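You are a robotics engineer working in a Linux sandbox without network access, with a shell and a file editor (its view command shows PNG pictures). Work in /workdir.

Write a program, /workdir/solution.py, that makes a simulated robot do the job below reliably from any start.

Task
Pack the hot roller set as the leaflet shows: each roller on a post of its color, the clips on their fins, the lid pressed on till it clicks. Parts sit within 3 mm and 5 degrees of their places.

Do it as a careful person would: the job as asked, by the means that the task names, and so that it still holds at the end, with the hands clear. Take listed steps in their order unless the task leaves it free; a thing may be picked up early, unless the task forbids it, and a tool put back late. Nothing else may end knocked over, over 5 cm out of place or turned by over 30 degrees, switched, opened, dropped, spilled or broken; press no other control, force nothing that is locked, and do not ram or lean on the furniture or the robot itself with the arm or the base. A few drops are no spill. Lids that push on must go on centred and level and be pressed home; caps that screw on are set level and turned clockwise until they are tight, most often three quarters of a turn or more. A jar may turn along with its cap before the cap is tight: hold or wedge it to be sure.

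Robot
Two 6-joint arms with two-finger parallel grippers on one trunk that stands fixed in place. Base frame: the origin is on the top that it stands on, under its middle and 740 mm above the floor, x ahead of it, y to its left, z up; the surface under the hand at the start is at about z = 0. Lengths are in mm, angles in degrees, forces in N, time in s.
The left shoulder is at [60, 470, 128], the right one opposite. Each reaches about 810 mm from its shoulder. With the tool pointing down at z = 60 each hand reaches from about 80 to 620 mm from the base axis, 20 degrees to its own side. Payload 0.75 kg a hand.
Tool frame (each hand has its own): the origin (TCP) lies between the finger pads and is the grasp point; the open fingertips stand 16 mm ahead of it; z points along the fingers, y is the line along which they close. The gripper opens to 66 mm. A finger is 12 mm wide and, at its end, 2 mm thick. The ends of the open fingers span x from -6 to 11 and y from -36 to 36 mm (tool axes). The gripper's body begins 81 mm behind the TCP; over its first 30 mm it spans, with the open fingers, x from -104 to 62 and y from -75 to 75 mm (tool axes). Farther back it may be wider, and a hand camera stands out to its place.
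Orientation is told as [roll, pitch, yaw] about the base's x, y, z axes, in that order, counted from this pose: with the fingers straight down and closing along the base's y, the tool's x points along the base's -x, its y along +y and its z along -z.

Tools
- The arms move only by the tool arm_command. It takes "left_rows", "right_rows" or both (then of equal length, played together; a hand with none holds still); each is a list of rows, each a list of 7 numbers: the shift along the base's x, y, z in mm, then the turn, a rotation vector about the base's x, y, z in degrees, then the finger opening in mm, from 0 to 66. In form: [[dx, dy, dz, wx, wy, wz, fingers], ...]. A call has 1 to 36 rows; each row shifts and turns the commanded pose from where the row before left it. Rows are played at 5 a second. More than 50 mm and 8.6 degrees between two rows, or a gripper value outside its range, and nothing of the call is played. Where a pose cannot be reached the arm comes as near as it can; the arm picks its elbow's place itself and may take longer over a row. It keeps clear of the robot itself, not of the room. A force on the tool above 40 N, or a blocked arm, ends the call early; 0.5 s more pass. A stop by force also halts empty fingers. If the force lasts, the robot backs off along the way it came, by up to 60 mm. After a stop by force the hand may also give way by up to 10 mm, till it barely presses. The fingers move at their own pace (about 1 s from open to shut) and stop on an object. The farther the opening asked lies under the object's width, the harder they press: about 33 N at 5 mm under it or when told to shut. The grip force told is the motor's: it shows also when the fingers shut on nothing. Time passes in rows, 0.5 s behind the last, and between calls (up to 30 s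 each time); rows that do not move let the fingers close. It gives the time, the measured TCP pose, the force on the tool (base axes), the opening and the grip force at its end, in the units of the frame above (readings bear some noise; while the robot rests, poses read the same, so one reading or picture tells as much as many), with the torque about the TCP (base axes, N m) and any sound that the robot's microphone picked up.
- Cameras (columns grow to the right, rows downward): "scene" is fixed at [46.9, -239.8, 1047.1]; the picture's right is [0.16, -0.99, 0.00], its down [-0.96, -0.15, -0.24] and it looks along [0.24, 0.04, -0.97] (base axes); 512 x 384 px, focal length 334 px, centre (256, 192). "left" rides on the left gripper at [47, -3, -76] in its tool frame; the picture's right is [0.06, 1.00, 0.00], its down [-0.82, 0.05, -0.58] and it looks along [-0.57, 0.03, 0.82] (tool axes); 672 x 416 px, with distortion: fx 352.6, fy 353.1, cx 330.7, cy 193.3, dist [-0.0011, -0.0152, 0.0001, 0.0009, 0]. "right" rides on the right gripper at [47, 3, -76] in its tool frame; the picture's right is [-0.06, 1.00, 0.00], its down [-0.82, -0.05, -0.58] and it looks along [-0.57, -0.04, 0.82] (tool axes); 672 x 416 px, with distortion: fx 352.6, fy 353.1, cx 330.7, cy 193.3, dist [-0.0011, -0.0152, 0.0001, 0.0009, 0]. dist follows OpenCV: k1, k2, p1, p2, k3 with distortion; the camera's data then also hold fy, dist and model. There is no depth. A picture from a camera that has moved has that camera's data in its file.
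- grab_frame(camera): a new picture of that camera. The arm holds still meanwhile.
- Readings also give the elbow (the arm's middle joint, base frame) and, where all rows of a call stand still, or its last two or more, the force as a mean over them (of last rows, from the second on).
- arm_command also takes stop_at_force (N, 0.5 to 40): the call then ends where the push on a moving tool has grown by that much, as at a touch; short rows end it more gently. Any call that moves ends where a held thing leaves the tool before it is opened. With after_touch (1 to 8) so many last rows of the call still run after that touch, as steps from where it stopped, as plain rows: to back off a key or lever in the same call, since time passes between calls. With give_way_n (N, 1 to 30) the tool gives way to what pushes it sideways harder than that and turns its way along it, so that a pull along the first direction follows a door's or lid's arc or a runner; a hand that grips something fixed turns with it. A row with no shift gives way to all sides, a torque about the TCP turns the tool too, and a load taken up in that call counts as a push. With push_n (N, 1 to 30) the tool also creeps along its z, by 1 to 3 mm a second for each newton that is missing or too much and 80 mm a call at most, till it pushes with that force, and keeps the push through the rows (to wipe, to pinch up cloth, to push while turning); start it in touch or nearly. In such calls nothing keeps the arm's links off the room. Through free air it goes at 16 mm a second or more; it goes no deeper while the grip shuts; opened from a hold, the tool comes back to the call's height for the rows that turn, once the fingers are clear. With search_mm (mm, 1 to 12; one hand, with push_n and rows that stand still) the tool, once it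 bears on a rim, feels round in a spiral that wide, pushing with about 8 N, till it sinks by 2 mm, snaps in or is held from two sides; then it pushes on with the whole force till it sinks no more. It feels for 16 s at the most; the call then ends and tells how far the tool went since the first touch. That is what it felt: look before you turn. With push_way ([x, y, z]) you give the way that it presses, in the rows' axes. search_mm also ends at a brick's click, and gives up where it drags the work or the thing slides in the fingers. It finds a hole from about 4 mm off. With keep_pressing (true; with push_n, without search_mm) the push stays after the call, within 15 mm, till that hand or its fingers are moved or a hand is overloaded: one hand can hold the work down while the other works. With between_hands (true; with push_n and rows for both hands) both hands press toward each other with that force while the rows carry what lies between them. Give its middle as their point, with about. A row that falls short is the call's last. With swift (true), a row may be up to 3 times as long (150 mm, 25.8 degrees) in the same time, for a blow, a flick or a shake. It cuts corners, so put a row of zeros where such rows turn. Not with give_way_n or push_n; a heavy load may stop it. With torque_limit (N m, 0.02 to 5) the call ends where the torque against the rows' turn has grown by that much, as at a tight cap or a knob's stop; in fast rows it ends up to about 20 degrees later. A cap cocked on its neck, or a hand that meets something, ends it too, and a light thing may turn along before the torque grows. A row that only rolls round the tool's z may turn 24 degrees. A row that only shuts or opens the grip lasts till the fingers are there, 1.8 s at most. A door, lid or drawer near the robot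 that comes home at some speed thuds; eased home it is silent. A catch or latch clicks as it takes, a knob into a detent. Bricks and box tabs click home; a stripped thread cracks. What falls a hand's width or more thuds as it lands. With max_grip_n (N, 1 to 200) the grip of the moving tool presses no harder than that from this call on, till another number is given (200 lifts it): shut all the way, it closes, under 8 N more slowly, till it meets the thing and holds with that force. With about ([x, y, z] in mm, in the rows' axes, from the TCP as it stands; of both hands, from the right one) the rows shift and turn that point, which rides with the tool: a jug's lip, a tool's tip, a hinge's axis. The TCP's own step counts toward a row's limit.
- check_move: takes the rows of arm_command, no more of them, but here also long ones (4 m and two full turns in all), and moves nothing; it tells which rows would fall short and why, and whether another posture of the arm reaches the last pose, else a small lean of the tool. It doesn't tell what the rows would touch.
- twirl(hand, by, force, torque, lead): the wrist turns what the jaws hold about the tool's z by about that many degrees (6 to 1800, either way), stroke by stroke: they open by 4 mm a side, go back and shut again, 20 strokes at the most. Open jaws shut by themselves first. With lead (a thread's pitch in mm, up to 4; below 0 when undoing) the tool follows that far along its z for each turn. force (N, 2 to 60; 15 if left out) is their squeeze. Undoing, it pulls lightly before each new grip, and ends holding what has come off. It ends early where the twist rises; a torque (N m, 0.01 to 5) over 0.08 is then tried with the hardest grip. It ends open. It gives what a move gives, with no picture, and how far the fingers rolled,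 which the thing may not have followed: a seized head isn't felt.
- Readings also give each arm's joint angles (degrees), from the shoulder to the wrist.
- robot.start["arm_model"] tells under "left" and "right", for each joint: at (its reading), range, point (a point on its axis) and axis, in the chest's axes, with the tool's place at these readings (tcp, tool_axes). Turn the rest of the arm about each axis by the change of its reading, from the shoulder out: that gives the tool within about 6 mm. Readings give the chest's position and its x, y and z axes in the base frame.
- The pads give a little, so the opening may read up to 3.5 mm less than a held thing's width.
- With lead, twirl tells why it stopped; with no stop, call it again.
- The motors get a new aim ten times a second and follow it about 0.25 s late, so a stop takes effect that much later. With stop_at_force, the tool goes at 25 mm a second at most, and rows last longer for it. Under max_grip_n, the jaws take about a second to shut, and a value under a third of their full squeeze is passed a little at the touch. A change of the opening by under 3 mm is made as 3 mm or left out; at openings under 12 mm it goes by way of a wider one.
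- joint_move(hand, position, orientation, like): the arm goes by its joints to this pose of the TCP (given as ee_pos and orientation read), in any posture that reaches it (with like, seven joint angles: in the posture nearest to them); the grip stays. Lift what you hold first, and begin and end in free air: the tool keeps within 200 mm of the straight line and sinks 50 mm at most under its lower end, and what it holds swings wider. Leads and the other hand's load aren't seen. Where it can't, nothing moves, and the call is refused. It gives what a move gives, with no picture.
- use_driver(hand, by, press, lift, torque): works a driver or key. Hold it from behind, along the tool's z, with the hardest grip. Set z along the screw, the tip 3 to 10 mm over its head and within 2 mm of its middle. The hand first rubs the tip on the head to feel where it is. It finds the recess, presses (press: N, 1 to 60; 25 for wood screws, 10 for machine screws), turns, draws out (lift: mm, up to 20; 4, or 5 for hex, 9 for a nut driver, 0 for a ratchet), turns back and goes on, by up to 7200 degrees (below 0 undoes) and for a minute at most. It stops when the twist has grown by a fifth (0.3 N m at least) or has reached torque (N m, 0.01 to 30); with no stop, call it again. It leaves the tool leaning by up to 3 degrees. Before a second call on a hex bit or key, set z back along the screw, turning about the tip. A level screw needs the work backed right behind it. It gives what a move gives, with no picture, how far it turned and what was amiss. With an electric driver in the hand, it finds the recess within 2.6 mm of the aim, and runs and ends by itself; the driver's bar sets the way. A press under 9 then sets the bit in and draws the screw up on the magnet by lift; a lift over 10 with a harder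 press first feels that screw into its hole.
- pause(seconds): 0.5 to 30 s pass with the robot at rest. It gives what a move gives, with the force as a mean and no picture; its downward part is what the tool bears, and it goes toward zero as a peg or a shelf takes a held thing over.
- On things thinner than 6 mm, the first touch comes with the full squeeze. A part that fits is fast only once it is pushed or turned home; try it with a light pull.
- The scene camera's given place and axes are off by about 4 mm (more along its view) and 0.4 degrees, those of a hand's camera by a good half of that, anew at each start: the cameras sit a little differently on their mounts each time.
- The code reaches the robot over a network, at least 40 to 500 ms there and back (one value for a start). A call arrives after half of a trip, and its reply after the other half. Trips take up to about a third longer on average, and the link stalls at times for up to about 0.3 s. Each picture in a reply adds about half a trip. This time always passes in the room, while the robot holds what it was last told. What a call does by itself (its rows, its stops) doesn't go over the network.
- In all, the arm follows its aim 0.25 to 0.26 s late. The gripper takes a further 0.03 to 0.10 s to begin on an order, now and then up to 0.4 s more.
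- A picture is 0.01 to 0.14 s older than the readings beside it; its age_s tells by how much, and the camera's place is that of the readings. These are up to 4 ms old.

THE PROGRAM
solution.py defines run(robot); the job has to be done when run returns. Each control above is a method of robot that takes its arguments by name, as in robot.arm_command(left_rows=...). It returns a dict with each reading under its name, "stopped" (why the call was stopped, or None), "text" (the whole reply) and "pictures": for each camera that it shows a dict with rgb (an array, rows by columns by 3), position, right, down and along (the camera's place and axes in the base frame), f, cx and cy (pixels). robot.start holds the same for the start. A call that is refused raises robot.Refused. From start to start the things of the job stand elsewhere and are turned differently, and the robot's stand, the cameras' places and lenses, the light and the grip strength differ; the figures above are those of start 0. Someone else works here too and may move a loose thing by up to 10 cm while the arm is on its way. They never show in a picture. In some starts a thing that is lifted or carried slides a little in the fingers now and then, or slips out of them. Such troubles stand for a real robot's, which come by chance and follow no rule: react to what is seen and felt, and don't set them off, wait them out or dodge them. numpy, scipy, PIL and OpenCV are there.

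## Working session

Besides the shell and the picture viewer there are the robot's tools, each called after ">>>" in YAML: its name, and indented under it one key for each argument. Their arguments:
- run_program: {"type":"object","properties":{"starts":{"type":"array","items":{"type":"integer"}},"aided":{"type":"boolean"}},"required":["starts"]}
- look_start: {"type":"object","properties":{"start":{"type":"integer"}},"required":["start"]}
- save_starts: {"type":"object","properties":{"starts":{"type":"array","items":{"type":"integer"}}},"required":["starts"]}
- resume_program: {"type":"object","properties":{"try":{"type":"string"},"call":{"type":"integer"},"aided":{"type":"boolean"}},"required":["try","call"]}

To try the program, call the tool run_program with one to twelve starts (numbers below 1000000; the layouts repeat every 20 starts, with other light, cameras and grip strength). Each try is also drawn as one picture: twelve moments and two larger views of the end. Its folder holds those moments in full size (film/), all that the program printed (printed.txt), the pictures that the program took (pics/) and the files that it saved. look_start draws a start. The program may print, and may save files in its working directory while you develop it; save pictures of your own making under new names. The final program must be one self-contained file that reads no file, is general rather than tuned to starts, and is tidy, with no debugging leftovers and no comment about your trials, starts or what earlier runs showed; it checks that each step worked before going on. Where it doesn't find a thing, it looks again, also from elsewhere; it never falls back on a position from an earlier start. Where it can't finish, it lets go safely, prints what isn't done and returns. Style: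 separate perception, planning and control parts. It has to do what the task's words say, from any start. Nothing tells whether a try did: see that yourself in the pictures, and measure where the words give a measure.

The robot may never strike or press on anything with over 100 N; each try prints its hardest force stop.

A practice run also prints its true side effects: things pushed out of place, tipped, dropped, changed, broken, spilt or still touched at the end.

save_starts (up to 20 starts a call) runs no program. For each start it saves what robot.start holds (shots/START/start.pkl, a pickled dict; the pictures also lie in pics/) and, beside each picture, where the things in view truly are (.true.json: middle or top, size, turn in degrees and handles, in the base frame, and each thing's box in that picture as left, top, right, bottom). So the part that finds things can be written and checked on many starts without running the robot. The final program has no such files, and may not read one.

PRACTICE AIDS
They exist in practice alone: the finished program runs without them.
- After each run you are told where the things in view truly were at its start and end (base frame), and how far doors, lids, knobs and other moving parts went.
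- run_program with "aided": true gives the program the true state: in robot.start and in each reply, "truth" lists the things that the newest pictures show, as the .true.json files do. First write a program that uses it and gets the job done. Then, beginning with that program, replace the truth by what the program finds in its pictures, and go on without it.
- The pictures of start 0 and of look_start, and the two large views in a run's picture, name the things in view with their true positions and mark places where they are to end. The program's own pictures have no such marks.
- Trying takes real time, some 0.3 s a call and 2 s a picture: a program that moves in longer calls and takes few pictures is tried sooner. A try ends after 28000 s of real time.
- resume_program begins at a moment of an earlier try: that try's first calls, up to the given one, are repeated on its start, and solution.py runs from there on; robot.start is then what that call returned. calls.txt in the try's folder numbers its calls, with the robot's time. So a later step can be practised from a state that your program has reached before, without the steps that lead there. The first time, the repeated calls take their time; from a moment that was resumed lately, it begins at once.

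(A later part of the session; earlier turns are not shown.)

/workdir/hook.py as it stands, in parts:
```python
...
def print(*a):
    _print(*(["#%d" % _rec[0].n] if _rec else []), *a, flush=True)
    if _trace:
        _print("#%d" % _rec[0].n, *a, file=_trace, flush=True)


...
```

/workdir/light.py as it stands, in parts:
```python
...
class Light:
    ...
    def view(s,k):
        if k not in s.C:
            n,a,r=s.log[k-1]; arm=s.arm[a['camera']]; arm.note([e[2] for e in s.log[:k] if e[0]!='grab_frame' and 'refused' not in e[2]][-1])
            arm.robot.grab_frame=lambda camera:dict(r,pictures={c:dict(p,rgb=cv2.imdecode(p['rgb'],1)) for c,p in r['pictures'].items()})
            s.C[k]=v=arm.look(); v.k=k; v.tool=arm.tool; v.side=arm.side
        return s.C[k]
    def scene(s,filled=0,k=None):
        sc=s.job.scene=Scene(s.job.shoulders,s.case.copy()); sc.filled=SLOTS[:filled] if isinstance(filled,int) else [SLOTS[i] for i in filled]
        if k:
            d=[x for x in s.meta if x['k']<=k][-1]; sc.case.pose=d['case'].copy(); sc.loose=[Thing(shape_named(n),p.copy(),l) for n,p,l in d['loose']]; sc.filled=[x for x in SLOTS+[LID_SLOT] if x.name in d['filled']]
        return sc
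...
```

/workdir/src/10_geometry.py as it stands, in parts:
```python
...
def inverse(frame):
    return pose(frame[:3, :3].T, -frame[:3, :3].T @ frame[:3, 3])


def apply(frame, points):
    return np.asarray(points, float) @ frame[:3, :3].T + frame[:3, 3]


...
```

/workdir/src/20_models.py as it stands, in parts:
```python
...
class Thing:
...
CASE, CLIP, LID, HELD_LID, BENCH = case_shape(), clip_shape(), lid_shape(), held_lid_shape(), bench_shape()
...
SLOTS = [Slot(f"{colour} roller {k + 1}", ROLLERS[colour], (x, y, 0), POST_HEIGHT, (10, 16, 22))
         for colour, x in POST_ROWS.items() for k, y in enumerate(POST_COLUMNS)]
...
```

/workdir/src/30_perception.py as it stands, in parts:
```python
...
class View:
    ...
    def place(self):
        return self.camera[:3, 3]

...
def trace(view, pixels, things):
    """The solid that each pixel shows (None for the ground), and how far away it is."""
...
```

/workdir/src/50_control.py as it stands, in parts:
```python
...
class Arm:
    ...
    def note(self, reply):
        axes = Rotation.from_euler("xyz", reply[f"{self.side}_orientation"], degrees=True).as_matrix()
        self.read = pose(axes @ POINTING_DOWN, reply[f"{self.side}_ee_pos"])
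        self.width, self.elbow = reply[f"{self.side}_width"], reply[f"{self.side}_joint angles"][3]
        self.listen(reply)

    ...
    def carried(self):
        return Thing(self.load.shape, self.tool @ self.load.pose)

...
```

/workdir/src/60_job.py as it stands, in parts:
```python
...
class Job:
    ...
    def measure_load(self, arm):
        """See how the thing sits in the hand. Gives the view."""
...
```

>>> run_program:
  starts: [232,233,234,235,236,237,238,239,244,252,255,258]

```text
start 232: the program ran to its end; ended at 553 s after 349 calls; force stops 0; side effects: none; picture: runs/022_start232/film.png
truly, at the start (base frame, mm): large hot roller middle [469.0, -209.0, 41.0], turned -128.0 degrees; large hot roller middle [344.0, -394.0, 42.0], turned 109.0 degrees; large hot roller middle [448.0, -416.0, 42.0], turned 170.0 degrees; medium hot roller middle [470.0, -314.0, 41.0], turned -82.0 degrees; medium hot roller middle [397.0, -245.0, 41.0], turned -90.0 degrees; medium hot roller middle [517.0, -395.0, 42.0], turned -144.0 degrees; small hot roller middle [394.0, -292.0, 41.0], turned -149.0 degrees; small hot roller middle [311.0, -322.0, 41.0], turned 161.0 degrees; small hot roller middle [331.0, -227.0, 41.0], turned 38.0 degrees; roller clip middle [181.0, -304.0, 24.0], turned 84.0 degrees; roller clip middle [175.0, -240.0, 23.0], turned 84.0 degrees; roller clip middle [267.0, -411.0, 29.0], turned 5.0 degrees; roller case lid middle [398.0, 198.0, 59.0], turned -84.0 degrees; bamboo drain grid middle [450.0, 478.0, 19.0], turned -2.0 degrees; lavender guest soap middle [417.0, 380.0, 19.0], turned -86.0 degrees; lavender guest soap middle [483.0, 380.0, 19.0], turned -93.0 degrees
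truly, at the end (base frame, mm): large hot roller middle [402.0, -10.0, 83.0], turned -97.0 degrees; large hot roller middle [402.0, -52.0, 83.0], turned 162.0 degrees; large hot roller middle [403.0, -94.0, 83.0], turned -129.0 degrees; medium hot roller middle [352.0, -52.0, 83.0], turned -46.0 degrees; medium hot roller middle [352.0, -94.0, 83.0], turned -65.0 degrees; medium hot roller middle [352.0, -10.0, 83.0], turned -99.0 degrees; small hot roller middle [308.0, -52.0, 83.0], turned -128.0 degrees; small hot roller middle [309.0, -10.0, 83.0], turned 174.0 degrees; small hot roller middle [308.0, -94.0, 83.0], turned 90.0 degrees; roller clip middle [309.0, -149.0, 70.0], turned 91.0 degrees; roller clip middle [357.0, -149.0, 70.0], turned 90.0 degrees; roller clip middle [405.0, -149.0, 70.0], turned -90.0 degrees; roller case lid middle [358.0, -80.0, 94.0], turned -90.0 degrees; blue guest towel middle [348.0, -602.0, 22.0], its own corners [[424.0, -700.0, 3.0], [329.0, -637.0, 3.0], [216.0, -639.0, 34.0], [401.0, -454.0, 13.0]], 30% lying open; bamboo drain grid middle [450.0, 478.0, 19.0], turned -2.0 degrees; soap board middle [563.0, 430.0, 4.0], turned -90.0 degrees
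#349 The set is packed and shut.
#349 t 553.1 cpu 54

start 233: the program ran to its end; ended at 641 s after 408 calls; force stops 0; side effects: none; picture: runs/022_start233/film.png
truly, at the start (base frame, mm): large hot roller middle [461.0, -122.0, 41.0], turned 87.0 degrees; large hot roller middle [428.0, -326.0, 42.0], turned -76.0 degrees; large hot roller middle [335.0, -197.0, 41.0], turned 177.0 degrees; medium hot roller middle [481.0, -196.0, 41.0], turned 49.0 degrees; medium hot roller middle [362.0, -323.0, 42.0], turned -72.0 degrees; medium hot roller middle [497.0, -259.0, 42.0], turned -12.0 degrees; small hot roller middle [305.0, -273.0, 42.0], turned 101.0 degrees; small hot roller middle [310.0, -316.0, 42.0], turned -134.0 degrees; small hot roller middle [399.0, -131.0, 41.0], turned -34.0 degrees; roller clip middle [160.0, -156.0, 19.0], turned 153.0 degrees; roller clip middle [242.0, -219.0, 28.0], turned 23.0 degrees; roller clip middle [399.0, -201.0, 28.0], turned 84.0 degrees; roller case lid middle [402.0, 309.0, 59.0], turned 99.0 degrees; hot roller case middle [358.0, 20.0, 52.0], turned -90.0 degrees; roller board middle [358.0, 20.0, 5.0], turned -90.0 degrees; hot roller leaflet middle [642.0, 1.0, 133.0], turned -88.0 degrees
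truly, at the end (base frame, mm): large hot roller middle [402.0, 48.0, 83.0], turned 113.0 degrees; large hot roller middle [402.0, 90.0, 83.0], turned 18.0 degrees; large hot roller middle [402.0, 6.0, 83.0], turned -139.0 degrees; medium hot roller middle [352.0, 48.0, 83.0], turned 82.0 degrees; medium hot roller middle [352.0, 90.0, 83.0], turned 33.0 degrees; medium hot roller middle [352.0, 6.0, 83.0], turned 23.0 degrees; small hot roller middle [308.0, 6.0, 83.0], turned 143.0 degrees; small hot roller middle [308.0, 48.0, 83.0], turned -89.0 degrees; small hot roller middle [308.0, 90.0, 83.0], turned -22.0 degrees; roller clip middle [357.0, -49.0, 70.0], turned 90.0 degrees; roller clip middle [309.0, -48.0, 70.0], turned -90.0 degrees; roller clip middle [407.0, -48.0, 70.0], turned 90.0 degrees; roller case lid middle [358.0, 20.0, 94.0], turned 90.0 degrees; blue guest towel middle [349.0, -502.0, 22.0], its own corners [[425.0, -599.0, 3.0], [329.0, -536.0, 3.0], [217.0, -539.0, 34.0], [402.0, -354.0, 13.0]], 30% lying open; lavender guest soap middle [417.0, 480.0, 19.0], turned -86.0 degrees; lavender guest soap middle [483.0, 480.0, 19.0], turned -93.0 degrees
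#47 teal roller 1: the teal roller is no longer where it was
#408 The set is packed and shut.
#408 t 641.1 cpu 82

start 234: the program ran to its end; ended at 800 s after 438 calls; force stops 0; side effects: none; picture: runs/022_start234/film.png
truly, at the start (base frame, mm): large hot roller middle [463.0, -95.0, 41.0], turned -90.0 degrees; large hot roller middle [425.0, -214.0, 42.0], turned -9.0 degrees; large hot roller middle [490.0, -224.0, 42.0], turned -100.0 degrees; medium hot roller middle [470.0, -150.0, 41.0], turned -117.0 degrees; medium hot roller middle [458.0, -276.0, 42.0], turned 129.0 degrees; medium hot roller middle [246.0, -279.0, 42.0], turned 102.0 degrees; small hot roller middle [238.0, -234.0, 42.0], turned -60.0 degrees; small hot roller middle [397.0, -159.0, 41.0], turned -90.0 degrees; small hot roller middle [331.0, -95.0, 41.0], turned -90.0 degrees; roller clip middle [253.0, -95.0, 28.0], turned -78.0 degrees; roller clip middle [158.0, -139.0, 19.0], turned 25.0 degrees; roller clip middle [385.0, -100.0, 28.0], turned 0.0 degrees; roller case lid middle [370.0, 353.0, 59.0], turned 111.0 degrees; hot roller case middle [358.0, 70.0, 52.0], turned -90.0 degrees; roller board middle [358.0, 70.0, 5.0], turned -90.0 degrees; hot roller leaflet middle [643.0, 40.0, 133.0], turned -89.0 degrees
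truly, at the end (base frame, mm): large hot roller middle [402.0, 56.0, 83.0], turned -45.0 degrees; large hot roller middle [402.0, 141.0, 83.0], turned 54.0 degrees; large hot roller middle [402.0, 98.0, 83.0], turned -45.0 degrees; medium hot roller middle [352.0, 56.0, 83.0], turned -89.0 degrees; medium hot roller middle [352.0, 141.0, 83.0], turned -130.0 degrees; medium hot roller middle [352.0, 99.0, 83.0], turned 90.0 degrees; small hot roller middle [308.0, 56.0, 83.0], turned -52.0 degrees; small hot roller middle [308.0, 98.0, 83.0], turned -81.0 degrees; small hot roller middle [308.0, 141.0, 83.0], turned -93.0 degrees; roller clip middle [310.0, 1.0, 70.0], turned -90.0 degrees; roller clip middle [408.0, 1.0, 70.0], turned 90.0 degrees; roller clip middle [360.0, 2.0, 70.0], turned -90.0 degrees; roller case lid middle [358.0, 70.0, 94.0], turned 90.0 degrees; blue guest towel middle [348.0, -452.0, 22.0], its own corners [[424.0, -550.0, 3.0], [329.0, -487.0, 3.0], [217.0, -489.0, 35.0], [401.0, -304.0, 13.0]], 30% lying open; lavender guest soap middle [417.0, 530.0, 19.0], turned -86.0 degrees; lavender guest soap middle [483.0, 530.0, 19.0], turned -93.0 degrees
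#438 The set is packed and shut.
#438 t 800.2 cpu 119

start 235: the program ran to its end; ended at 639 s after 375 calls; force stops 0; side effects: none; picture: runs/022_start235/film.png
truly, at the start (base frame, mm): large hot roller middle [342.0, -262.0, 41.0], turned 115.0 degrees; large hot roller middle [544.0, -319.0, 32.0], turned -27.0 degrees; large hot roller middle [311.0, -323.0, 42.0], turned -21.0 degrees; medium hot roller middle [494.0, -259.0, 41.0], turned -105.0 degrees; medium hot roller middle [351.0, -175.0, 41.0], turned -2.0 degrees; medium hot roller middle [470.0, -319.0, 42.0], turned 70.0 degrees; small hot roller middle [364.0, -371.0, 42.0], turned -62.0 degrees; small hot roller middle [215.0, -372.0, 42.0], turned -105.0 degrees; small hot roller middle [392.0, -230.0, 41.0], turned -65.0 degrees; roller clip middle [185.0, -243.0, 25.0], turned 106.0 degrees; roller clip middle [253.0, -259.0, 28.0], turned -105.0 degrees; roller clip middle [388.0, -328.0, 29.0], turned -95.0 degrees; roller case lid middle [357.0, 278.0, 59.0], turned -168.0 degrees; lavender guest soap middle [417.0, 430.0, 19.0], turned -86.0 degrees; bamboo drain grid middle [450.0, 528.0, 19.0], turned -2.0 degrees; lavender guest soap middle [483.0, 430.0, 19.0], turned -93.0 degrees
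truly, at the end (base frame, mm): large hot roller middle [403.0, 41.0, 83.0], turned 130.0 degrees; large hot roller middle [402.0, -43.0, 83.0], turned -3.0 degrees; large hot roller middle [402.0, -2.0, 83.0], turned 1.0 degrees; medium hot roller middle [352.0, -2.0, 83.0], turned -71.0 degrees; medium hot roller middle [352.0, -43.0, 83.0], turned 13.0 degrees; medium hot roller middle [352.0, 40.0, 83.0], turned 101.0 degrees; small hot roller middle [308.0, -2.0, 83.0], turned -39.0 degrees; small hot roller middle [308.0, -44.0, 83.0], turned -83.0 degrees; small hot roller middle [309.0, 41.0, 83.0], turned -47.0 degrees; roller clip middle [309.0, -98.0, 70.0], turned 91.0 degrees; roller clip middle [408.0, -98.0, 70.0], turned -90.0 degrees; roller clip middle [358.0, -99.0, 70.0], turned -90.0 degrees; roller case lid middle [358.0, -29.0, 94.0], turned 90.0 degrees; blue guest towel middle [349.0, -552.0, 22.0], its own corners [[425.0, -649.0, 3.0], [329.0, -586.0, 3.0], [217.0, -589.0, 34.0], [402.0, -404.0, 13.0]], 30% lying open; lavender guest soap middle [417.0, 430.0, 19.0], turned -86.0 degrees; lavender guest soap middle [483.0, 430.0, 19.0], turned -93.0 degrees
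#375 The set is packed and shut.
#375 t 638.5 cpu 60

start 236: the program ran to its end; ended at 715 s after 438 calls; force stops 0; side effects: none; picture: runs/022_start236/film.png
truly, at the start (base frame, mm): large hot roller middle [421.0, -128.0, 41.0], turned 5.0 degrees; large hot roller middle [390.0, -302.0, 42.0], turned -52.0 degrees; large hot roller middle [353.0, -143.0, 42.0], turned 91.0 degrees; medium hot roller middle [452.0, -280.0, 42.0], turned 6.0 degrees; medium hot roller middle [387.0, -193.0, 42.0], turned 3.0 degrees; medium hot roller middle [511.0, -289.0, 42.0], turned 79.0 degrees; small hot roller middle [496.0, -210.0, 42.0], turned 23.0 degrees; small hot roller middle [305.0, -319.0, 42.0], turned -88.0 degrees; small hot roller middle [480.0, -110.0, 41.0], turned -70.0 degrees; roller clip middle [203.0, -149.0, 29.0], turned 21.0 degrees; roller clip middle [134.0, -149.0, 19.0], turned 105.0 degrees; roller clip middle [300.0, -124.0, 28.0], turned -6.0 degrees; roller case lid middle [387.0, 313.0, 59.0], turned -13.0 degrees; hot roller case middle [358.0, 20.0, 53.0], turned -90.0 degrees; roller board middle [358.0, 20.0, 5.0], turned -90.0 degrees; hot roller leaflet middle [636.0, 15.0, 133.0], turned -89.0 degrees
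truly, at the end (base frame, mm): large hot roller middle [403.0, 49.0, 83.0], turned 28.0 degrees; large hot roller middle [402.0, 7.0, 83.0], turned -20.0 degrees; large hot roller middle [403.0, 90.0, 83.0], turned 146.0 degrees; medium hot roller middle [352.0, 48.0, 83.0], turned 27.0 degrees; medium hot roller middle [352.0, 91.0, 83.0], turned 63.0 degrees; medium hot roller middle [352.0, 6.0, 83.0], turned 145.0 degrees; small hot roller middle [308.0, 90.0, 83.0], turned 56.0 degrees; small hot roller middle [308.0, 48.0, 83.0], turned -59.0 degrees; small hot roller middle [309.0, 7.0, 83.0], turned -105.0 degrees; roller clip middle [358.0, -49.0, 70.0], turned -91.0 degrees; roller clip middle [312.0, -49.0, 70.0], turned 90.0 degrees; roller clip middle [408.0, -48.0, 70.0], turned -90.0 degrees; roller case lid middle [358.0, 20.0, 94.0], turned -90.0 degrees; blue guest towel middle [349.0, -502.0, 22.0], its own corners [[425.0, -599.0, 3.0], [329.0, -536.0, 3.0], [217.0, -539.0, 34.0], [401.0, -354.0, 13.0]], 30% lying open; bamboo drain grid middle [450.0, 578.0, 19.0], turned -2.0 degrees; soap board middle [563.0, 530.0, 4.0], turned -90.0 degrees
#235 pink roller 1: the pink roller slipped out of the hand
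#438 The set is packed and shut.
#438 t 715.2 cpu 106

start 237: the simulator could not run this start; take another

start 238: the program ran to its end; ended at 676 s after 375 calls; force stops 0; side effects: none; picture: runs/022_start238/film.png
truly, at the start (base frame, mm): large hot roller middle [379.0, -277.0, 41.0], turned 58.0 degrees; large hot roller middle [501.0, -324.0, 42.0], turned 117.0 degrees; large hot roller middle [318.0, -308.0, 41.0], turned 13.0 degrees; medium hot roller middle [368.0, -363.0, 42.0], turned 6.0 degrees; medium hot roller middle [472.0, -238.0, 41.0], turned -148.0 degrees; medium hot roller middle [448.0, -190.0, 41.0], turned -8.0 degrees; small hot roller middle [430.0, -292.0, 41.0], turned 11.0 degrees; small hot roller middle [491.0, -189.0, 41.0], turned 169.0 degrees; small hot roller middle [331.0, -195.0, 41.0], turned -90.0 degrees; roller clip middle [159.0, -180.0, 11.0], turned 140.0 degrees; roller clip middle [259.0, -212.0, 28.0], turned 159.0 degrees; roller clip middle [252.0, -347.0, 29.0], turned -34.0 degrees; roller case lid middle [358.0, 205.0, 59.0], turned 0.0 degrees; lavender guest soap middle [417.0, 430.0, 19.0], turned -86.0 degrees; bamboo drain grid middle [450.0, 528.0, 19.0], turned -2.0 degrees; lavender guest soap middle [483.0, 430.0, 19.0], turned -93.0 degrees
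truly, at the end (base frame, mm): large hot roller middle [402.0, -2.0, 83.0], turned 89.0 degrees; large hot roller middle [402.0, 40.0, 83.0], turned 164.0 degrees; large hot roller middle [402.0, -44.0, 83.0], turned 50.0 degrees; medium hot roller middle [352.0, -43.0, 83.0], turned 58.0 degrees; medium hot roller middle [352.0, 40.0, 83.0], turned -117.0 degrees; medium hot roller middle [352.0, -2.0, 83.0], turned 22.0 degrees; small hot roller middle [308.0, -2.0, 83.0], turned 23.0 degrees; small hot roller middle [309.0, 41.0, 83.0], turned -161.0 degrees; small hot roller middle [308.0, -44.0, 83.0], turned -97.0 degrees; roller clip middle [310.0, -99.0, 70.0], turned 90.0 degrees; roller clip middle [358.0, -99.0, 70.0], turned 90.0 degrees; roller clip middle [406.0, -99.0, 70.0], turned -90.0 degrees; roller case lid middle [358.0, -30.0, 94.0], turned -90.0 degrees; blue guest towel middle [348.0, -552.0, 22.0], its own corners [[424.0, -650.0, 3.0], [329.0, -587.0, 3.0], [216.0, -589.0, 34.0], [401.0, -404.0, 13.0]], 30% lying open; lavender guest soap middle [417.0, 430.0, 19.0], turned -86.0 degrees; bamboo drain grid middle [450.0, 528.0, 19.0], turned -2.0 degrees
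#375 The set is packed and shut.
#375 t 676.3 cpu 69

start 239: the program ran to its end; ended at 773 s after 405 calls; force stops 0; side effects: none; picture: runs/022_start239/film.png
truly, at the start (base frame, mm): large hot roller middle [479.0, -107.0, 41.0], turned -61.0 degrees; large hot roller middle [443.0, -179.0, 41.0], turned 5.0 degrees; large hot roller middle [379.0, -218.0, 41.0], turned 172.0 degrees; medium hot roller middle [240.0, -323.0, 41.0], turned 23.0 degrees; medium hot roller middle [378.0, -324.0, 41.0], turned -102.0 degrees; medium hot roller middle [317.0, -156.0, 41.0], turned 134.0 degrees; small hot roller middle [325.0, -280.0, 41.0], turned -26.0 degrees; small hot roller middle [400.0, -172.0, 41.0], turned -5.0 degrees; small hot roller middle [494.0, -184.0, 41.0], turned -69.0 degrees; roller clip middle [249.0, -198.0, 28.0], turned 61.0 degrees; roller clip middle [146.0, -187.0, 19.0], turned -168.0 degrees; roller clip middle [253.0, -273.0, 28.0], turned -84.0 degrees; roller case lid middle [400.0, 256.0, 59.0], turned 92.0 degrees; hot roller case middle [358.0, 20.0, 52.0], turned -90.0 degrees; roller board middle [358.0, 20.0, 5.0], turned -90.0 degrees; blue guest towel middle [349.0, -502.0, 22.0], its own corners [[425.0, -599.0, 3.0], [329.0, -536.0, 3.0], [217.0, -539.0, 35.0], [402.0, -354.0, 13.0]], 30% lying open
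truly, at the end (base frame, mm): large hot roller middle [403.0, 48.0, 83.0], turned -48.0 degrees; large hot roller middle [402.0, 6.0, 83.0], turned 71.0 degrees; large hot roller middle [402.0, 91.0, 83.0], turned -122.0 degrees; medium hot roller middle [352.0, 91.0, 83.0], turned 90.0 degrees; medium hot roller middle [352.0, 6.0, 83.0], turned -72.0 degrees; medium hot roller middle [352.0, 48.0, 83.0], turned 149.0 degrees; small hot roller middle [308.0, 48.0, 83.0], turned -4.0 degrees; small hot roller middle [309.0, 6.0, 83.0], turned 29.0 degrees; small hot roller middle [309.0, 90.0, 83.0], turned -46.0 degrees; roller clip middle [312.0, -49.0, 70.0], turned 90.0 degrees; roller clip middle [358.0, -49.0, 70.0], turned 89.0 degrees; roller clip middle [408.0, -48.0, 70.0], turned -90.0 degrees; roller case lid middle [359.0, 20.0, 94.0], turned 90.0 degrees; blue guest towel middle [349.0, -502.0, 22.0], its own corners [[425.0, -599.0, 3.0], [329.0, -536.0, 3.0], [217.0, -539.0, 34.0], [402.0, -354.0, 13.0]], 30% lying open; lavender guest soap middle [417.0, 480.0, 19.0], turned -86.0 degrees; bamboo drain grid middle [450.0, 578.0, 19.0], turned -2.0 degrees
#405 The set is packed and shut.
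#405 t 772.5 cpu 87

start 244: the program ran to its end; ended at 882 s after 475 calls; force stops 0; side effects: none; picture: runs/022_start244/film.png
truly, at the start (base frame, mm): large hot roller middle [510.0, -246.0, 41.0], turned 13.0 degrees; large hot roller middle [392.0, -212.0, 41.0], turned 164.0 degrees; large hot roller middle [304.0, -163.0, 41.0], turned -40.0 degrees; medium hot roller middle [338.0, -278.0, 42.0], turned -15.0 degrees; medium hot roller middle [488.0, -190.0, 41.0], turned -67.0 degrees; medium hot roller middle [284.0, -277.0, 42.0], turned 45.0 degrees; small hot roller middle [419.0, -161.0, 41.0], turned -21.0 degrees; small hot roller middle [460.0, -101.0, 41.0], turned -86.0 degrees; small hot roller middle [343.0, -82.0, 41.0], turned -159.0 degrees; roller clip middle [71.0, -95.0, 19.0], turned 169.0 degrees; roller clip middle [281.0, -89.0, 28.0], turned 19.0 degrees; roller clip middle [305.0, -232.0, 28.0], turned -86.0 degrees; roller case lid middle [325.0, 310.0, 59.0], turned -90.0 degrees; hot roller case middle [358.0, 70.0, 52.0], turned -90.0 degrees; roller board middle [358.0, 70.0, 5.0], turned -90.0 degrees; hot roller leaflet middle [640.0, 50.0, 133.0], turned -90.0 degrees
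truly, at the end (base frame, mm): large hot roller middle [402.0, 56.0, 83.0], turned 41.0 degrees; large hot roller middle [402.0, 99.0, 83.0], turned -178.0 degrees; large hot roller middle [402.0, 141.0, 83.0], turned 8.0 degrees; medium hot roller middle [352.0, 99.0, 83.0], turned -3.0 degrees; medium hot roller middle [352.0, 57.0, 83.0], turned -39.0 degrees; medium hot roller middle [352.0, 141.0, 83.0], turned 128.0 degrees; small hot roller middle [308.0, 56.0, 83.0], turned -10.0 degrees; small hot roller middle [308.0, 98.0, 83.0], turned -68.0 degrees; small hot roller middle [308.0, 141.0, 83.0], turned -150.0 degrees; roller clip middle [311.0, 2.0, 70.0], turned 90.0 degrees; roller clip middle [359.0, 2.0, 70.0], turned -90.0 degrees; roller clip middle [407.0, 1.0, 70.0], turned 90.0 degrees; roller case lid middle [358.0, 70.0, 94.0], turned -90.0 degrees; blue guest towel middle [348.0, -452.0, 22.0], its own corners [[424.0, -550.0, 3.0], [329.0, -487.0, 3.0], [216.0, -489.0, 34.0], [401.0, -304.0, 13.0]], 30% lying open; soap board middle [563.0, 580.0, 4.0], turned -90.0 degrees; bamboo towel tray middle [628.0, -430.0, 14.0], turned -90.0 degrees
#421 clip 3: the clip does not sit right
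#475 The set is packed and shut.
#475 t 881.9 cpu 154

start 252: the program ran to its end; ended at 533 s after 350 calls; force stops 0; side effects: none; picture: runs/022_start252/film.png
truly, at the start (base frame, mm): large hot roller middle [469.0, -209.0, 41.0], turned -128.0 degrees; large hot roller middle [344.0, -394.0, 42.0], turned 109.0 degrees; large hot roller middle [448.0, -416.0, 42.0], turned 170.0 degrees; medium hot roller middle [470.0, -314.0, 41.0], turned -82.0 degrees; medium hot roller middle [397.0, -245.0, 41.0], turned -90.0 degrees; medium hot roller middle [517.0, -395.0, 42.0], turned -144.0 degrees; small hot roller middle [394.0, -292.0, 41.0], turned -149.0 degrees; small hot roller middle [311.0, -322.0, 41.0], turned 161.0 degrees; small hot roller middle [331.0, -227.0, 41.0], turned 38.0 degrees; roller clip middle [181.0, -304.0, 24.0], turned 84.0 degrees; roller clip middle [175.0, -240.0, 23.0], turned 84.0 degrees; roller clip middle [267.0, -411.0, 29.0], turned 5.0 degrees; roller case lid middle [398.0, 198.0, 59.0], turned -84.0 degrees; bamboo drain grid middle [450.0, 478.0, 19.0], turned -2.0 degrees; lavender guest soap middle [417.0, 380.0, 19.0], turned -86.0 degrees; lavender guest soap middle [483.0, 380.0, 19.0], turned -93.0 degrees
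truly, at the end (base frame, mm): large hot roller middle [401.0, -11.0, 83.0], turned -105.0 degrees; large hot roller middle [401.0, -52.0, 83.0], turned 153.0 degrees; large hot roller middle [402.0, -94.0, 83.0], turned -138.0 degrees; medium hot roller middle [351.0, -52.0, 83.0], turned -40.0 degrees; medium hot roller middle [351.0, -94.0, 83.0], turned -56.0 degrees; medium hot roller middle [351.0, -10.0, 83.0], turned -94.0 degrees; small hot roller middle [308.0, -10.0, 83.0], turned -134.0 degrees; small hot roller middle [308.0, -53.0, 83.0], turned 171.0 degrees; small hot roller middle [307.0, -94.0, 83.0], turned 89.0 degrees; roller clip middle [356.0, -150.0, 70.0], turned 90.0 degrees; roller clip middle [309.0, -149.0, 70.0], turned 90.0 degrees; roller clip middle [404.0, -149.0, 70.0], turned -90.0 degrees; roller case lid middle [357.0, -80.0, 94.0], turned -90.0 degrees; blue guest towel middle [348.0, -602.0, 22.0], its own corners [[424.0, -700.0, 3.0], [329.0, -637.0, 3.0], [216.0, -639.0, 34.0], [401.0, -454.0, 13.0]], 30% lying open; lavender guest soap middle [417.0, 380.0, 19.0], turned -86.0 degrees; bamboo drain grid middle [450.0, 478.0, 19.0], turned -2.0 degrees
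#350 The set is packed and shut.
#350 t 533.2 cpu 53

start 255: the program ran to its end; ended at 658 s after 357 calls; force stops 0; side effects: none; picture: runs/022_start255/film.png
truly, at the start (base frame, mm): large hot roller middle [342.0, -262.0, 41.0], turned 114.0 degrees; large hot roller middle [544.0, -319.0, 32.0], turned -27.0 degrees; large hot roller middle [311.0, -323.0, 42.0], turned -21.0 degrees; medium hot roller middle [494.0, -259.0, 41.0], turned -105.0 degrees; medium hot roller middle [351.0, -175.0, 41.0], turned -2.0 degrees; medium hot roller middle [470.0, -319.0, 42.0], turned 70.0 degrees; small hot roller middle [364.0, -371.0, 42.0], turned -62.0 degrees; small hot roller middle [215.0, -372.0, 42.0], turned -105.0 degrees; small hot roller middle [392.0, -230.0, 41.0], turned -65.0 degrees; roller clip middle [185.0, -244.0, 25.0], turned 106.0 degrees; roller clip middle [253.0, -259.0, 28.0], turned -105.0 degrees; roller clip middle [388.0, -328.0, 29.0], turned -95.0 degrees; roller case lid middle [357.0, 278.0, 59.0], turned -168.0 degrees; lavender guest soap middle [417.0, 430.0, 19.0], turned -86.0 degrees; bamboo drain grid middle [450.0, 528.0, 19.0], turned -2.0 degrees; lavender guest soap middle [483.0, 430.0, 19.0], turned -93.0 degrees
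truly, at the end (base frame, mm): large hot roller middle [402.0, 40.0, 83.0], turned 133.0 degrees; large hot roller middle [403.0, -43.0, 83.0], turned -37.0 degrees; large hot roller middle [403.0, -1.0, 83.0], turned 16.0 degrees; medium hot roller middle [352.0, -2.0, 83.0], turned -79.0 degrees; medium hot roller middle [352.0, -44.0, 83.0], turned 11.0 degrees; medium hot roller middle [352.0, 40.0, 83.0], turned 101.0 degrees; small hot roller middle [308.0, -2.0, 83.0], turned -39.0 degrees; small hot roller middle [308.0, -44.0, 83.0], turned 141.0 degrees; small hot roller middle [308.0, 40.0, 83.0], turned -35.0 degrees; roller clip middle [309.0, -99.0, 70.0], turned 90.0 degrees; roller clip middle [408.0, -98.0, 70.0], turned -90.0 degrees; roller clip middle [358.0, -99.0, 70.0], turned -90.0 degrees; roller case lid middle [358.0, -30.0, 94.0], turned 90.0 degrees; blue guest towel middle [348.0, -552.0, 22.0], its own corners [[424.0, -650.0, 3.0], [329.0, -587.0, 3.0], [216.0, -589.0, 34.0], [401.0, -404.0, 13.0]], 30% lying open; lavender guest soap middle [417.0, 430.0, 19.0], turned -86.0 degrees; bamboo drain grid middle [450.0, 528.0, 19.0], turned -2.0 degrees
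#357 The set is packed and shut.
#357 t 658.2 cpu 58

start 258: the program ran to its end; ended at 744 s after 434 calls; force stops 0; side effects: none; picture: runs/022_start258/film.png
truly, at the start (base frame, mm): large hot roller middle [379.0, -277.0, 41.0], turned 58.0 degrees; large hot roller middle [501.0, -324.0, 42.0], turned 117.0 degrees; large hot roller middle [318.0, -308.0, 41.0], turned 13.0 degrees; medium hot roller middle [368.0, -363.0, 42.0], turned 6.0 degrees; medium hot roller middle [472.0, -238.0, 41.0], turned -148.0 degrees; medium hot roller middle [448.0, -190.0, 41.0], turned -8.0 degrees; small hot roller middle [430.0, -292.0, 41.0], turned 11.0 degrees; small hot roller middle [491.0, -189.0, 41.0], turned 169.0 degrees; small hot roller middle [331.0, -195.0, 41.0], turned -90.0 degrees; roller clip middle [159.0, -180.0, 11.0], turned 140.0 degrees; roller clip middle [259.0, -212.0, 28.0], turned 159.0 degrees; roller clip middle [252.0, -347.0, 29.0], turned -34.0 degrees; roller case lid middle [358.0, 205.0, 59.0], turned 0.0 degrees; lavender guest soap middle [417.0, 430.0, 19.0], turned -86.0 degrees; bamboo drain grid middle [450.0, 528.0, 19.0], turned -2.0 degrees; lavender guest soap middle [483.0, 430.0, 19.0], turned -93.0 degrees
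truly, at the end (base frame, mm): large hot roller middle [402.0, -44.0, 83.0], turned 64.0 degrees; large hot roller middle [402.0, 40.0, 83.0], turned 167.0 degrees; large hot roller middle [402.0, -2.0, 83.0], turned 47.0 degrees; medium hot roller middle [352.0, -44.0, 83.0], turned 47.0 degrees; medium hot roller middle [352.0, 40.0, 83.0], turned -115.0 degrees; medium hot roller middle [352.0, -2.0, 83.0], turned 26.0 degrees; small hot roller middle [308.0, -44.0, 83.0], turned 27.0 degrees; small hot roller middle [308.0, 40.0, 83.0], turned -160.0 degrees; small hot roller middle [308.0, -2.0, 83.0], turned -88.0 degrees; roller clip middle [309.0, -99.0, 70.0], turned 90.0 degrees; roller clip middle [359.0, -99.0, 70.0], turned 90.0 degrees; roller clip middle [407.0, -99.0, 70.0], turned -89.0 degrees; roller case lid middle [358.0, -30.0, 94.0], turned -89.0 degrees; blue guest towel middle [348.0, -552.0, 22.0], its own corners [[424.0, -650.0, 3.0], [329.0, -587.0, 3.0], [216.0, -589.0, 34.0], [401.0, -404.0, 13.0]], 30% lying open; lavender guest soap middle [417.0, 430.0, 19.0], turned -86.0 degrees; bamboo drain grid middle [450.0, 528.0, 19.0], turned -2.0 degrees
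#75 teal roller 2: the teal roller slipped out of the hand
#383 clip 3: the clip does not sit right
#434 The set is packed and shut.
#434 t 744.1 cpu 93
```

```bash
cd /workdir; for n in 244 258; do grep -B8 -A14 'does not sit right' runs/022_start$n/trace.txt | grep -v update | cut -c1-170 | head -24; echo; done; ls shots/0 shots/0/pics 2>/dev/null; python3 - <<'EOF'
import json,glob
f=sorted(glob.glob('/workdir/shots/0/**/*.true.json',recursive=True))
for x in f:
    d=json.load(open(x)); d=d if isinstance(d,list) else d.get('things',d)
    for t in d:
        if 'case' in str(t)[:60] or 'clip' in str(t)[:60]: print(x[-22:],json.dumps(t)[:600])
EOF
```

```text
378-391 insert(right clip 2 [409,-4,52]) 
391-391 choose(clip 3) <r36 clip[72,-102,19]t173 lean 55>42 w38 to clip[252,-143,21]t90>
391-395 inspect(<r36 clip[72,-102,19]t173 lean 55>42 w38 to clip[252,-143,21]t90> clip 3) <r4 clip[73,-97,20]t1 lean 20>20 w22 SLOT>
395-401 pick(<r4 clip[73,-97,19]t0 lean 20>20 w22 SLOT>) 
404-411 seat(right clip 3 [312,-3,53]) 
413-421 check([clip 3] right) !the clip does not sit right
401-421 insert(right clip 3 [312,-4,53]) !the clip does not sit right
#421 clip 3: the clip does not sit right
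421-421 choose(clip 3) <l8 clip[314,0,72]t14 lean 35>22 w22 SLOT>
421-427 inspect(<l8 clip[314,0,72]t14 lean 35>22 w22 SLOT> clip 3) <r7 clip[314,-2,74]t12 lean 35>23 w22 SLOT>
427-433 pick(<r7 clip[314,-3,74]t12 lean 35>23 w22 SLOT>) 
436-444 seat(right clip 3 [312,-3,53]) 
446-448 check([clip 3] right) 
433-448 insert(right clip 3 [313,-2,52]) 
448-450 check([12] right 0) 
450-450 choose(lid) <l2 lid[331,307,60]t0 lean 20>20 w15 SLOT>
450-455 inspect(<l2 lid[331,307,60]t0 lean 20>20 w15 SLOT> lid) <l2 lid[332,307,60]t0 lean 20>20 w15 SLOT>
455-461 pick(<l2 lid[332,306,60]t0 lean 20>20 w15 SLOT>) 

345-354 set_down(right [254,-318,9]) 
354-354 choose(clip 3) <r2 clip[254,-318,28]t0 lean 0>0 w22 SLOT>
354-358 inspect(<r2 clip[254,-318,28]t0 lean 0>0 w22 SLOT> clip 3) <r2 clip[251,-322,30]t2 lean 5>4 w22 SLOT>
358-364 pick(<r2 clip[251,-322,29]t1 lean 5>4 w22 SLOT>) 
367-373 seat(right clip 3 [316,-99,52]) 
375-383 check([clip 3] right) !the clip does not sit right
364-383 insert(right clip 3 [317,-99,52]) !the clip does not sit right
#383 clip 3: the clip does not sit right
383-383 choose(clip 3) <r4 clip[319,-98,73]t13 lean 7>7 w22 SLOT>
383-387 inspect(<r4 clip[319,-98,73]t13 lean 7>7 w22 SLOT> clip 3) <r3 clip[317,-99,78]t12 lean 5>7 w22 SLOT>
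387-393 pick(<r3 clip[316,-99,77]t12 lean 5>7 w22 SLOT>) 
396-402 seat(right clip 3 [316,-99,52]) 
404-406 check([clip 3] right) 
393-406 insert(right clip 3 [317,-100,53]) 
406-410 check([12] right 0) 
410-410 choose(lid) <l6 lid[362,206,60]t1 lean 40>40 w15 SLOT>
410-415 inspect(<l6 lid[362,206,60]t1 lean 40>40 w15 SLOT> lid) <l6 lid[362,207,60]t1 lean 40>41 w15 SLOT>
415-421 pick(<l6 lid[363,207,60]t1 lean 40>41 w15 SLOT>) 

shots/0:
pics
start.pkl

shots/0/pics:
000_left.json
000_left.png
000_left.true.json
000_right.json
000_right.png
000_right.true.json
000_scene.json
000_scene.png
000_scene.true.json
ics/000_left.true.json {"name": "roller clip", "centre": [137.0, -191.0, 19.0], "size": [23.0, 38.0, 38.0], "yaw": 25.0, "tilt": 0, "foot_top_z": [0.0, 38.0]}
ics/000_left.true.json {"name": "roller clip", "centre": [215.0, -242.0, 28.0], "size": [23.0, 38.0, 38.0], "yaw": -25.0, "tilt": 0, "foot_top_z": [9.0, 47.0]}
ics/000_left.true.json {"name": "roller clip", "centre": [285.0, -321.0, 29.0], "size": [23.0, 38.0, 38.0], "yaw": 23.0, "tilt": 0, "foot_top_z": [9.0, 48.0]}
ics/000_left.true.json {"name": "roller case lid", "centre": [352.0, 191.0, 59.0], "size": [213.0, 163.0, 102.0], "yaw": 179.0, "tilt": 0, "foot_top_z": [8.0, 111.0], "box": [408, -19, 695, 277]}
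ics/000_left.true.json {"name": "hot roller case", "centre": [358.0, -30.0, 52.0], "size": [215.0, 165.0, 87.0], "yaw": -90.0, "tilt": 0, "foot_top_z": [9.0, 96.0], "box": [119, -4, 417, 218]}
cs/000_right.true.json {"name": "roller clip", "centre": [137.0, -191.0, 19.0], "size": [23.0, 38.0, 38.0], "yaw": 25.0, "tilt": 0, "foot_top_z": [0.0, 38.0]}
cs/000_right.true.json {"name": "roller clip", "centre": [215.0, -242.0, 28.0], "size": [23.0, 38.0, 38.0], "yaw": -25.0, "tilt": 0, "foot_top_z": [9.0, 47.0]}
cs/000_right.true.json {"name": "roller clip", "centre": [285.0, -321.0, 29.0], "size": [23.0, 38.0, 38.0], "yaw": 23.0, "tilt": 0, "foot_top_z": [9.0, 48.0], "box": [351, 3, 394, 43]}
cs/000_right.true.json {"name": "roller case lid", "centre": [352.0, 191.0, 59.0], "size": [213.0, 163.0, 102.0], "yaw": 179.0, "tilt": 0, "foot_top_z": [8.0, 111.0]}
cs/000_right.true.json {"name": "hot roller case", "centre": [358.0, -30.0, 52.0], "size": [215.0, 165.0, 87.0], "yaw": -90.0, "tilt": 0, "foot_top_z": [9.0, 96.0], "box": [516, -9, 696, 151]}
cs/000_scene.true.json {"name": "roller clip", "centre": [137.0, -191.0, 19.0], "size": [23.0, 38.0, 38.0], "yaw": 25.0, "tilt": 0, "foot_top_z": [0.0, 38.0], "box": [238, 237, 252, 248]}
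cs/000_scene.true.json {"name": "roller clip", "centre": [215.0, -242.0, 28.0], "size": [23.0, 38.0, 38.0], "yaw": -25.0, "tilt": 0, "foot_top_z": [9.0, 47.0], "box": [258, 213, 272, 226]}
cs/000_scene.true.json {"name": "roller clip", "centre": [285.0, -321.0, 29.0], "size": [23.0, 38.0, 38.0], "yaw": 23.0, "tilt": 0, "foot_top_z": [9.0, 48.0], "box": [287, 195, 300, 206]}
cs/000_scene.true.json {"name": "roller case lid", "centre": [352.0, 191.0, 59.0], "size": [213.0, 163.0, 102.0], "yaw": 179.0, "tilt": 0, "foot_top_z": [8.0, 111.0], "box": [97, 116, 165, 194]}
cs/000_scene.true.json {"name": "hot roller case", "centre": [358.0, -30.0, 52.0], "size": [215.0, 165.0, 87.0], "yaw": -90.0, "tilt": 0, "foot_top_z": [9.0, 96.0], "box": [168, 136, 243, 196]}
```

```bash
cd /workdir && cat > /tmp/t4.py <<'EOF'
exec(open('/workdir/light.py').read())
import re,glob
T={220:(309,358,407,358),221:(309,358,406,358),222:(312,357,407,358),223:(309,None,405,358),225:(311,358,407,358),226:(310,358,406,358),227:(309,357,405,357.6),228:(311,359,408,358.6),229:(312,360,408,360),230:(311,357,407,358),231:(312,358,407,358),
232:(309,357,405,358),233:(309,357,407,358),234:(310,360,408,358),235:(309,358,408,358),236:(312,358,408,358.3),238:(310,358,406,358),239:(312,358,408,358.5),244:(311,359,407,358),252:(309,356,404,357),255:(309,358,408,358),258:(309,359,407,358)}
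rows=[]
for n,t in T.items():
    run=[os.path.basename(x) for x in glob.glob(f'/workdir/runs/02[12]_start{n}')][0]; l=Light(run)
    tr=open(f'/workdir/runs/{run}/trace.txt').read(); seats=re.findall(r'(\d+)-(\d+) seat\((\w+) clip (\d)',tr)
    for i,(a,b,h,c) in enumerate(seats):
        a,b,c=int(a),int(b),int(c); slot=SLOTS[8+c]; arm=l.arm[h]
        m=[x for x in l.meta if x['k']>b][0]; 
        ms=[x for x in l.meta if a<x['k']<=b]; 
        # state after the last look inside the seat is in the next look's record (case) ; the load is only in earlier ones
        nxt=[x for x in l.meta if x['k']>ms[-1]['k']][0]
        case=nxt['case']; load=ms[-1]['loads'][h][1]
        v=l.view(ms[-1]['k']); 
        arm.load=Thing(CLIP,load.copy()); arm.note(l.log[ms[-1]['k']-2][2]); sc=l.scene(k=ms[-1]['k'])
        arm.robot.grab_frame=lambda camera,r=l.log[ms[-1]['k']-1][2]:dict(r,pictures={c:dict(p,rgb=cv2.imdecode(p['rgb'],1)) for c,p in r['pictures'].items()})
        l.job.measure_load(arm)
        out=[]
        for k in range(ms[-1]['k']+1,b+3):
            nm,args,r=l.log[k-1]
            if nm!='arm_command': continue
            arm.note(r); loc=inverse(case)@arm.carried.pose; out.append((apply(loc,[0,0,10])-slot.place-[0,0,10]).round(1))
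        arm.load=None
        last=not any(s[3]==str(c) for s in seats[i+1:]); tx=t[(1,2,0)[c-1]]
        e=None if tx is None or not last else round(tx-t[3]-slot.place[0],1)
        g='w22' if abs(load[1,1])>.7 else 'w38'
        print(n,c,h[0],g,'true',e,' x:',' '.join(f'{o[0]:.1f}/{o[2]:.0f}' for o in out[-5:-1]))
EOF
python3 /tmp/t4.py 2>&1 | sort -k2,2n -k4,4 -s
```

```text
220 1 r w22 true 0.0  x: -0.2/22 -0.1/5 1.1/2 0.4/2
221 1 r w22 true 0.0  x: -0.2/26 -0.7/3 0.6/2 0.4/2
222 1 r w22 true -1.0  x: 0.2/31 -0.3/23 -0.8/2 -1.9/4
223 1 r w22 true None  x: -0.4/32 -0.3/23 -0.5/-0 -3.0/2
225 1 r w22 true 0.0  x: -0.7/31 -0.0/25 -0.1/1 -0.9/3
226 1 r w22 true 0.0  x: 0.4/33 -0.3/23 0.4/1 -0.7/3
227 1 r w22 true -0.6  x: -0.0/31 -0.2/26 0.1/2 -1.4/4
228 1 l w22 true 0.4  x: -1.1/23 0.2/22 1.6/0 1.6/0
229 1 r w22 true 0.0  x: -0.6/26 -0.1/21 0.4/1 0.3/1
230 1 r w22 true -1.0  x: -0.2/31 0.5/23 -1.5/2 -2.8/4
231 1 r w22 true 0.0  x: -0.4/32 -0.0/25 2.1/1 1.6/0
232 1 r w22 true -1.0  x: 1.2/32 0.8/26 -0.6/1 -2.8/3
233 1 r w22 true -1.0  x: 0.1/25 0.2/21 -0.4/1 -1.0/4
234 1 r w22 true 2.0  x: 0.3/33 -0.1/22 2.3/0 2.0/0
235 1 r w22 true 0.0  x: 0.1/24 0.3/3 -0.2/1 -0.1/1
236 1 r w22 true -0.3  x: -0.5/31 -0.5/26 -0.1/2 -1.4/5
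238 1 r w22 true 0.0  x: -0.0/24 -0.3/2 -0.4/2 0.7/2
239 1 r w22 true -0.5  x: 1.5/27 0.5/18 0.6/1 0.5/2
244 1 r w22 true 1.0  x: -0.8/25 0.2/24 0.1/1 0.1/6
252 1 r w22 true -1.0  x: -0.3/31 -0.7/26 -1.3/1 -2.5/2
255 1 r w22 true 0.0  x: -0.9/36 -0.1/21 -0.4/2 -0.0/5
258 1 r w22 true 1.0  x: -0.5/26 -0.4/4 0.6/2 0.4/3
220 2 r w22 true 0.5  x: 0.6/24 -0.7/3 1.6/0 1.2/1
221 2 r w22 true -0.5  x: 1.7/34 -0.9/23 -0.3/1 -1.0/3
222 2 r w22 true 0.5  x: -0.6/26 2.9/4 3.9/4 3.4/3
223 2 r w22 true -1.5  x: 0.7/33 -0.5/22 -1.1/2 -1.6/5
225 2 r w22 true 0.5  x: -1.4/23 0.2/22 1.6/-0 1.3/-0
226 2 r w22 true -0.5  x: -0.3/30 -0.5/26 -0.8/2 -1.3/2
227 2 r w22 true -1.1  x: -0.2/34 -0.1/25 0.5/2 -1.6/5
228 2 l w22 true 0.9  x: -1.0/25 0.3/20 1.8/0 1.8/0
229 2 r w22 true -0.5  x: -0.6/34 -0.4/23 1.3/1 1.1/1
230 2 r w22 true 0.5  x: 0.1/25 -0.6/3 1.8/1 1.2/2
231 2 r w22 true 0.5  x: 0.5/31 0.4/25 2.1/1 2.1/1
232 2 r w22 true -1.5  x: 0.0/33 -0.6/24 -0.9/2 -1.3/4
233 2 r w22 true 0.5  x: -0.5/18 -0.3/22 1.5/1 1.4/1
234 2 l w22 true 1.5  x: -0.5/31 0.3/26 3.1/0 3.0/1
235 2 r w22 true 1.5  x: -0.0/25 -0.3/4 1.6/3 1.0/3
236 2 r w22 true 1.2  x: 0.2/31 -0.3/24 2.8/1 2.3/1
238 2 r w22 true -0.5  x: 2.6/32 -0.8/24 -0.8/2 -2.6/4
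239 2 r w22 true 1.0  x: -1.2/23 0.2/21 1.9/1 1.6/1
252 2 r w22 true -1.5  x: -0.0/32 -0.3/25 -0.8/1 -1.3/4
255 2 r w22 true 1.5  x: -0.9/25 -0.3/3 1.4/1 1.4/1
258 2 r w22 true 0.5  x: -0.9/24 -0.4/21 1.0/0 0.8/1
244 2 r w38 true 0.5  x: -0.4/30 -0.1/21 0.6/2 0.0/2
220 3 r w22 true -0.5  x: 0.3/30 -0.7/26 -0.7/1 -1.9/2
221 3 r w22 true -0.5  x: 0.1/32 -0.3/25 -0.5/2 -1.2/3
222 3 r w22 true 2.5  x: 0.3/35 -0.3/23 1.2/1 1.3/1
223 3 r w22 true -0.5  x: -0.6/33 -0.6/22 -1.0/1 -2.2/3
225 3 r w22 true 1.5  x: -0.2/12 -0.4/4 0.7/3 0.5/4
226 3 r w22 true 0.5  x: -1.0/35 0.3/20 -1.5/1 -2.3/3
227 3 r w22 true -0.1  x: 0.4/26 -0.6/3 0.2/0 -0.1/0
228 3 l w22 true 0.9  x: -0.8/32 -0.8/24 -0.0/0 0.4/0
229 3 r w22 true 0.5  x: 0.2/22 -1.3/3 -0.4/3 -1.2/2
230 3 r w22 true 1.5  x: 0.1/23 -0.9/3 0.2/2 -0.7/2
231 3 r w22 true 2.5  x: 0.1/26 -0.5/4 0.8/2 0.3/2
232 3 r w22 true -0.5  x: 0.9/32 -0.1/25 -1.0/1 -3.4/2
233 3 r w22 true -0.5  x: 0.6/23 -1.8/4 -1.3/3 -1.4/3
234 3 r w22 true 0.5  x: -0.0/21 0.0/21 -0.4/1 -0.6/5
235 3 r w22 true -0.5  x: 0.8/31 0.1/24 -0.7/2 -1.9/4
236 3 r w22 true 2.2  x: 0.3/24 -0.1/12 0.0/2 0.3/2
238 3 r w22 true 0.5  x: -0.7/25 0.1/21 0.3/2 -1.4/4
239 3 r w22 true 2.0  x: -0.3/22 -0.2/11 0.8/2 0.8/2
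244 3 r w22 true None  x: -0.2/23 -0.6/4 0.3/4 0.4/4
244 3 r w22 true 1.5  x: 0.1/22 -0.0/4 0.3/1 0.1/1
252 3 r w22 true 0.5  x: -0.5/32 -0.4/23 -0.2/0 -0.1/0
255 3 r w22 true -0.5  x: 1.2/32 -0.6/24 -1.4/2 -3.0/3
258 3 r w22 true None  x: 0.4/32 -0.8/24 -0.7/-8 -1.2/-8
258 3 r w22 true -0.5  x: -0.3/30 -0.1/25 -1.1/1 -2.8/3
```

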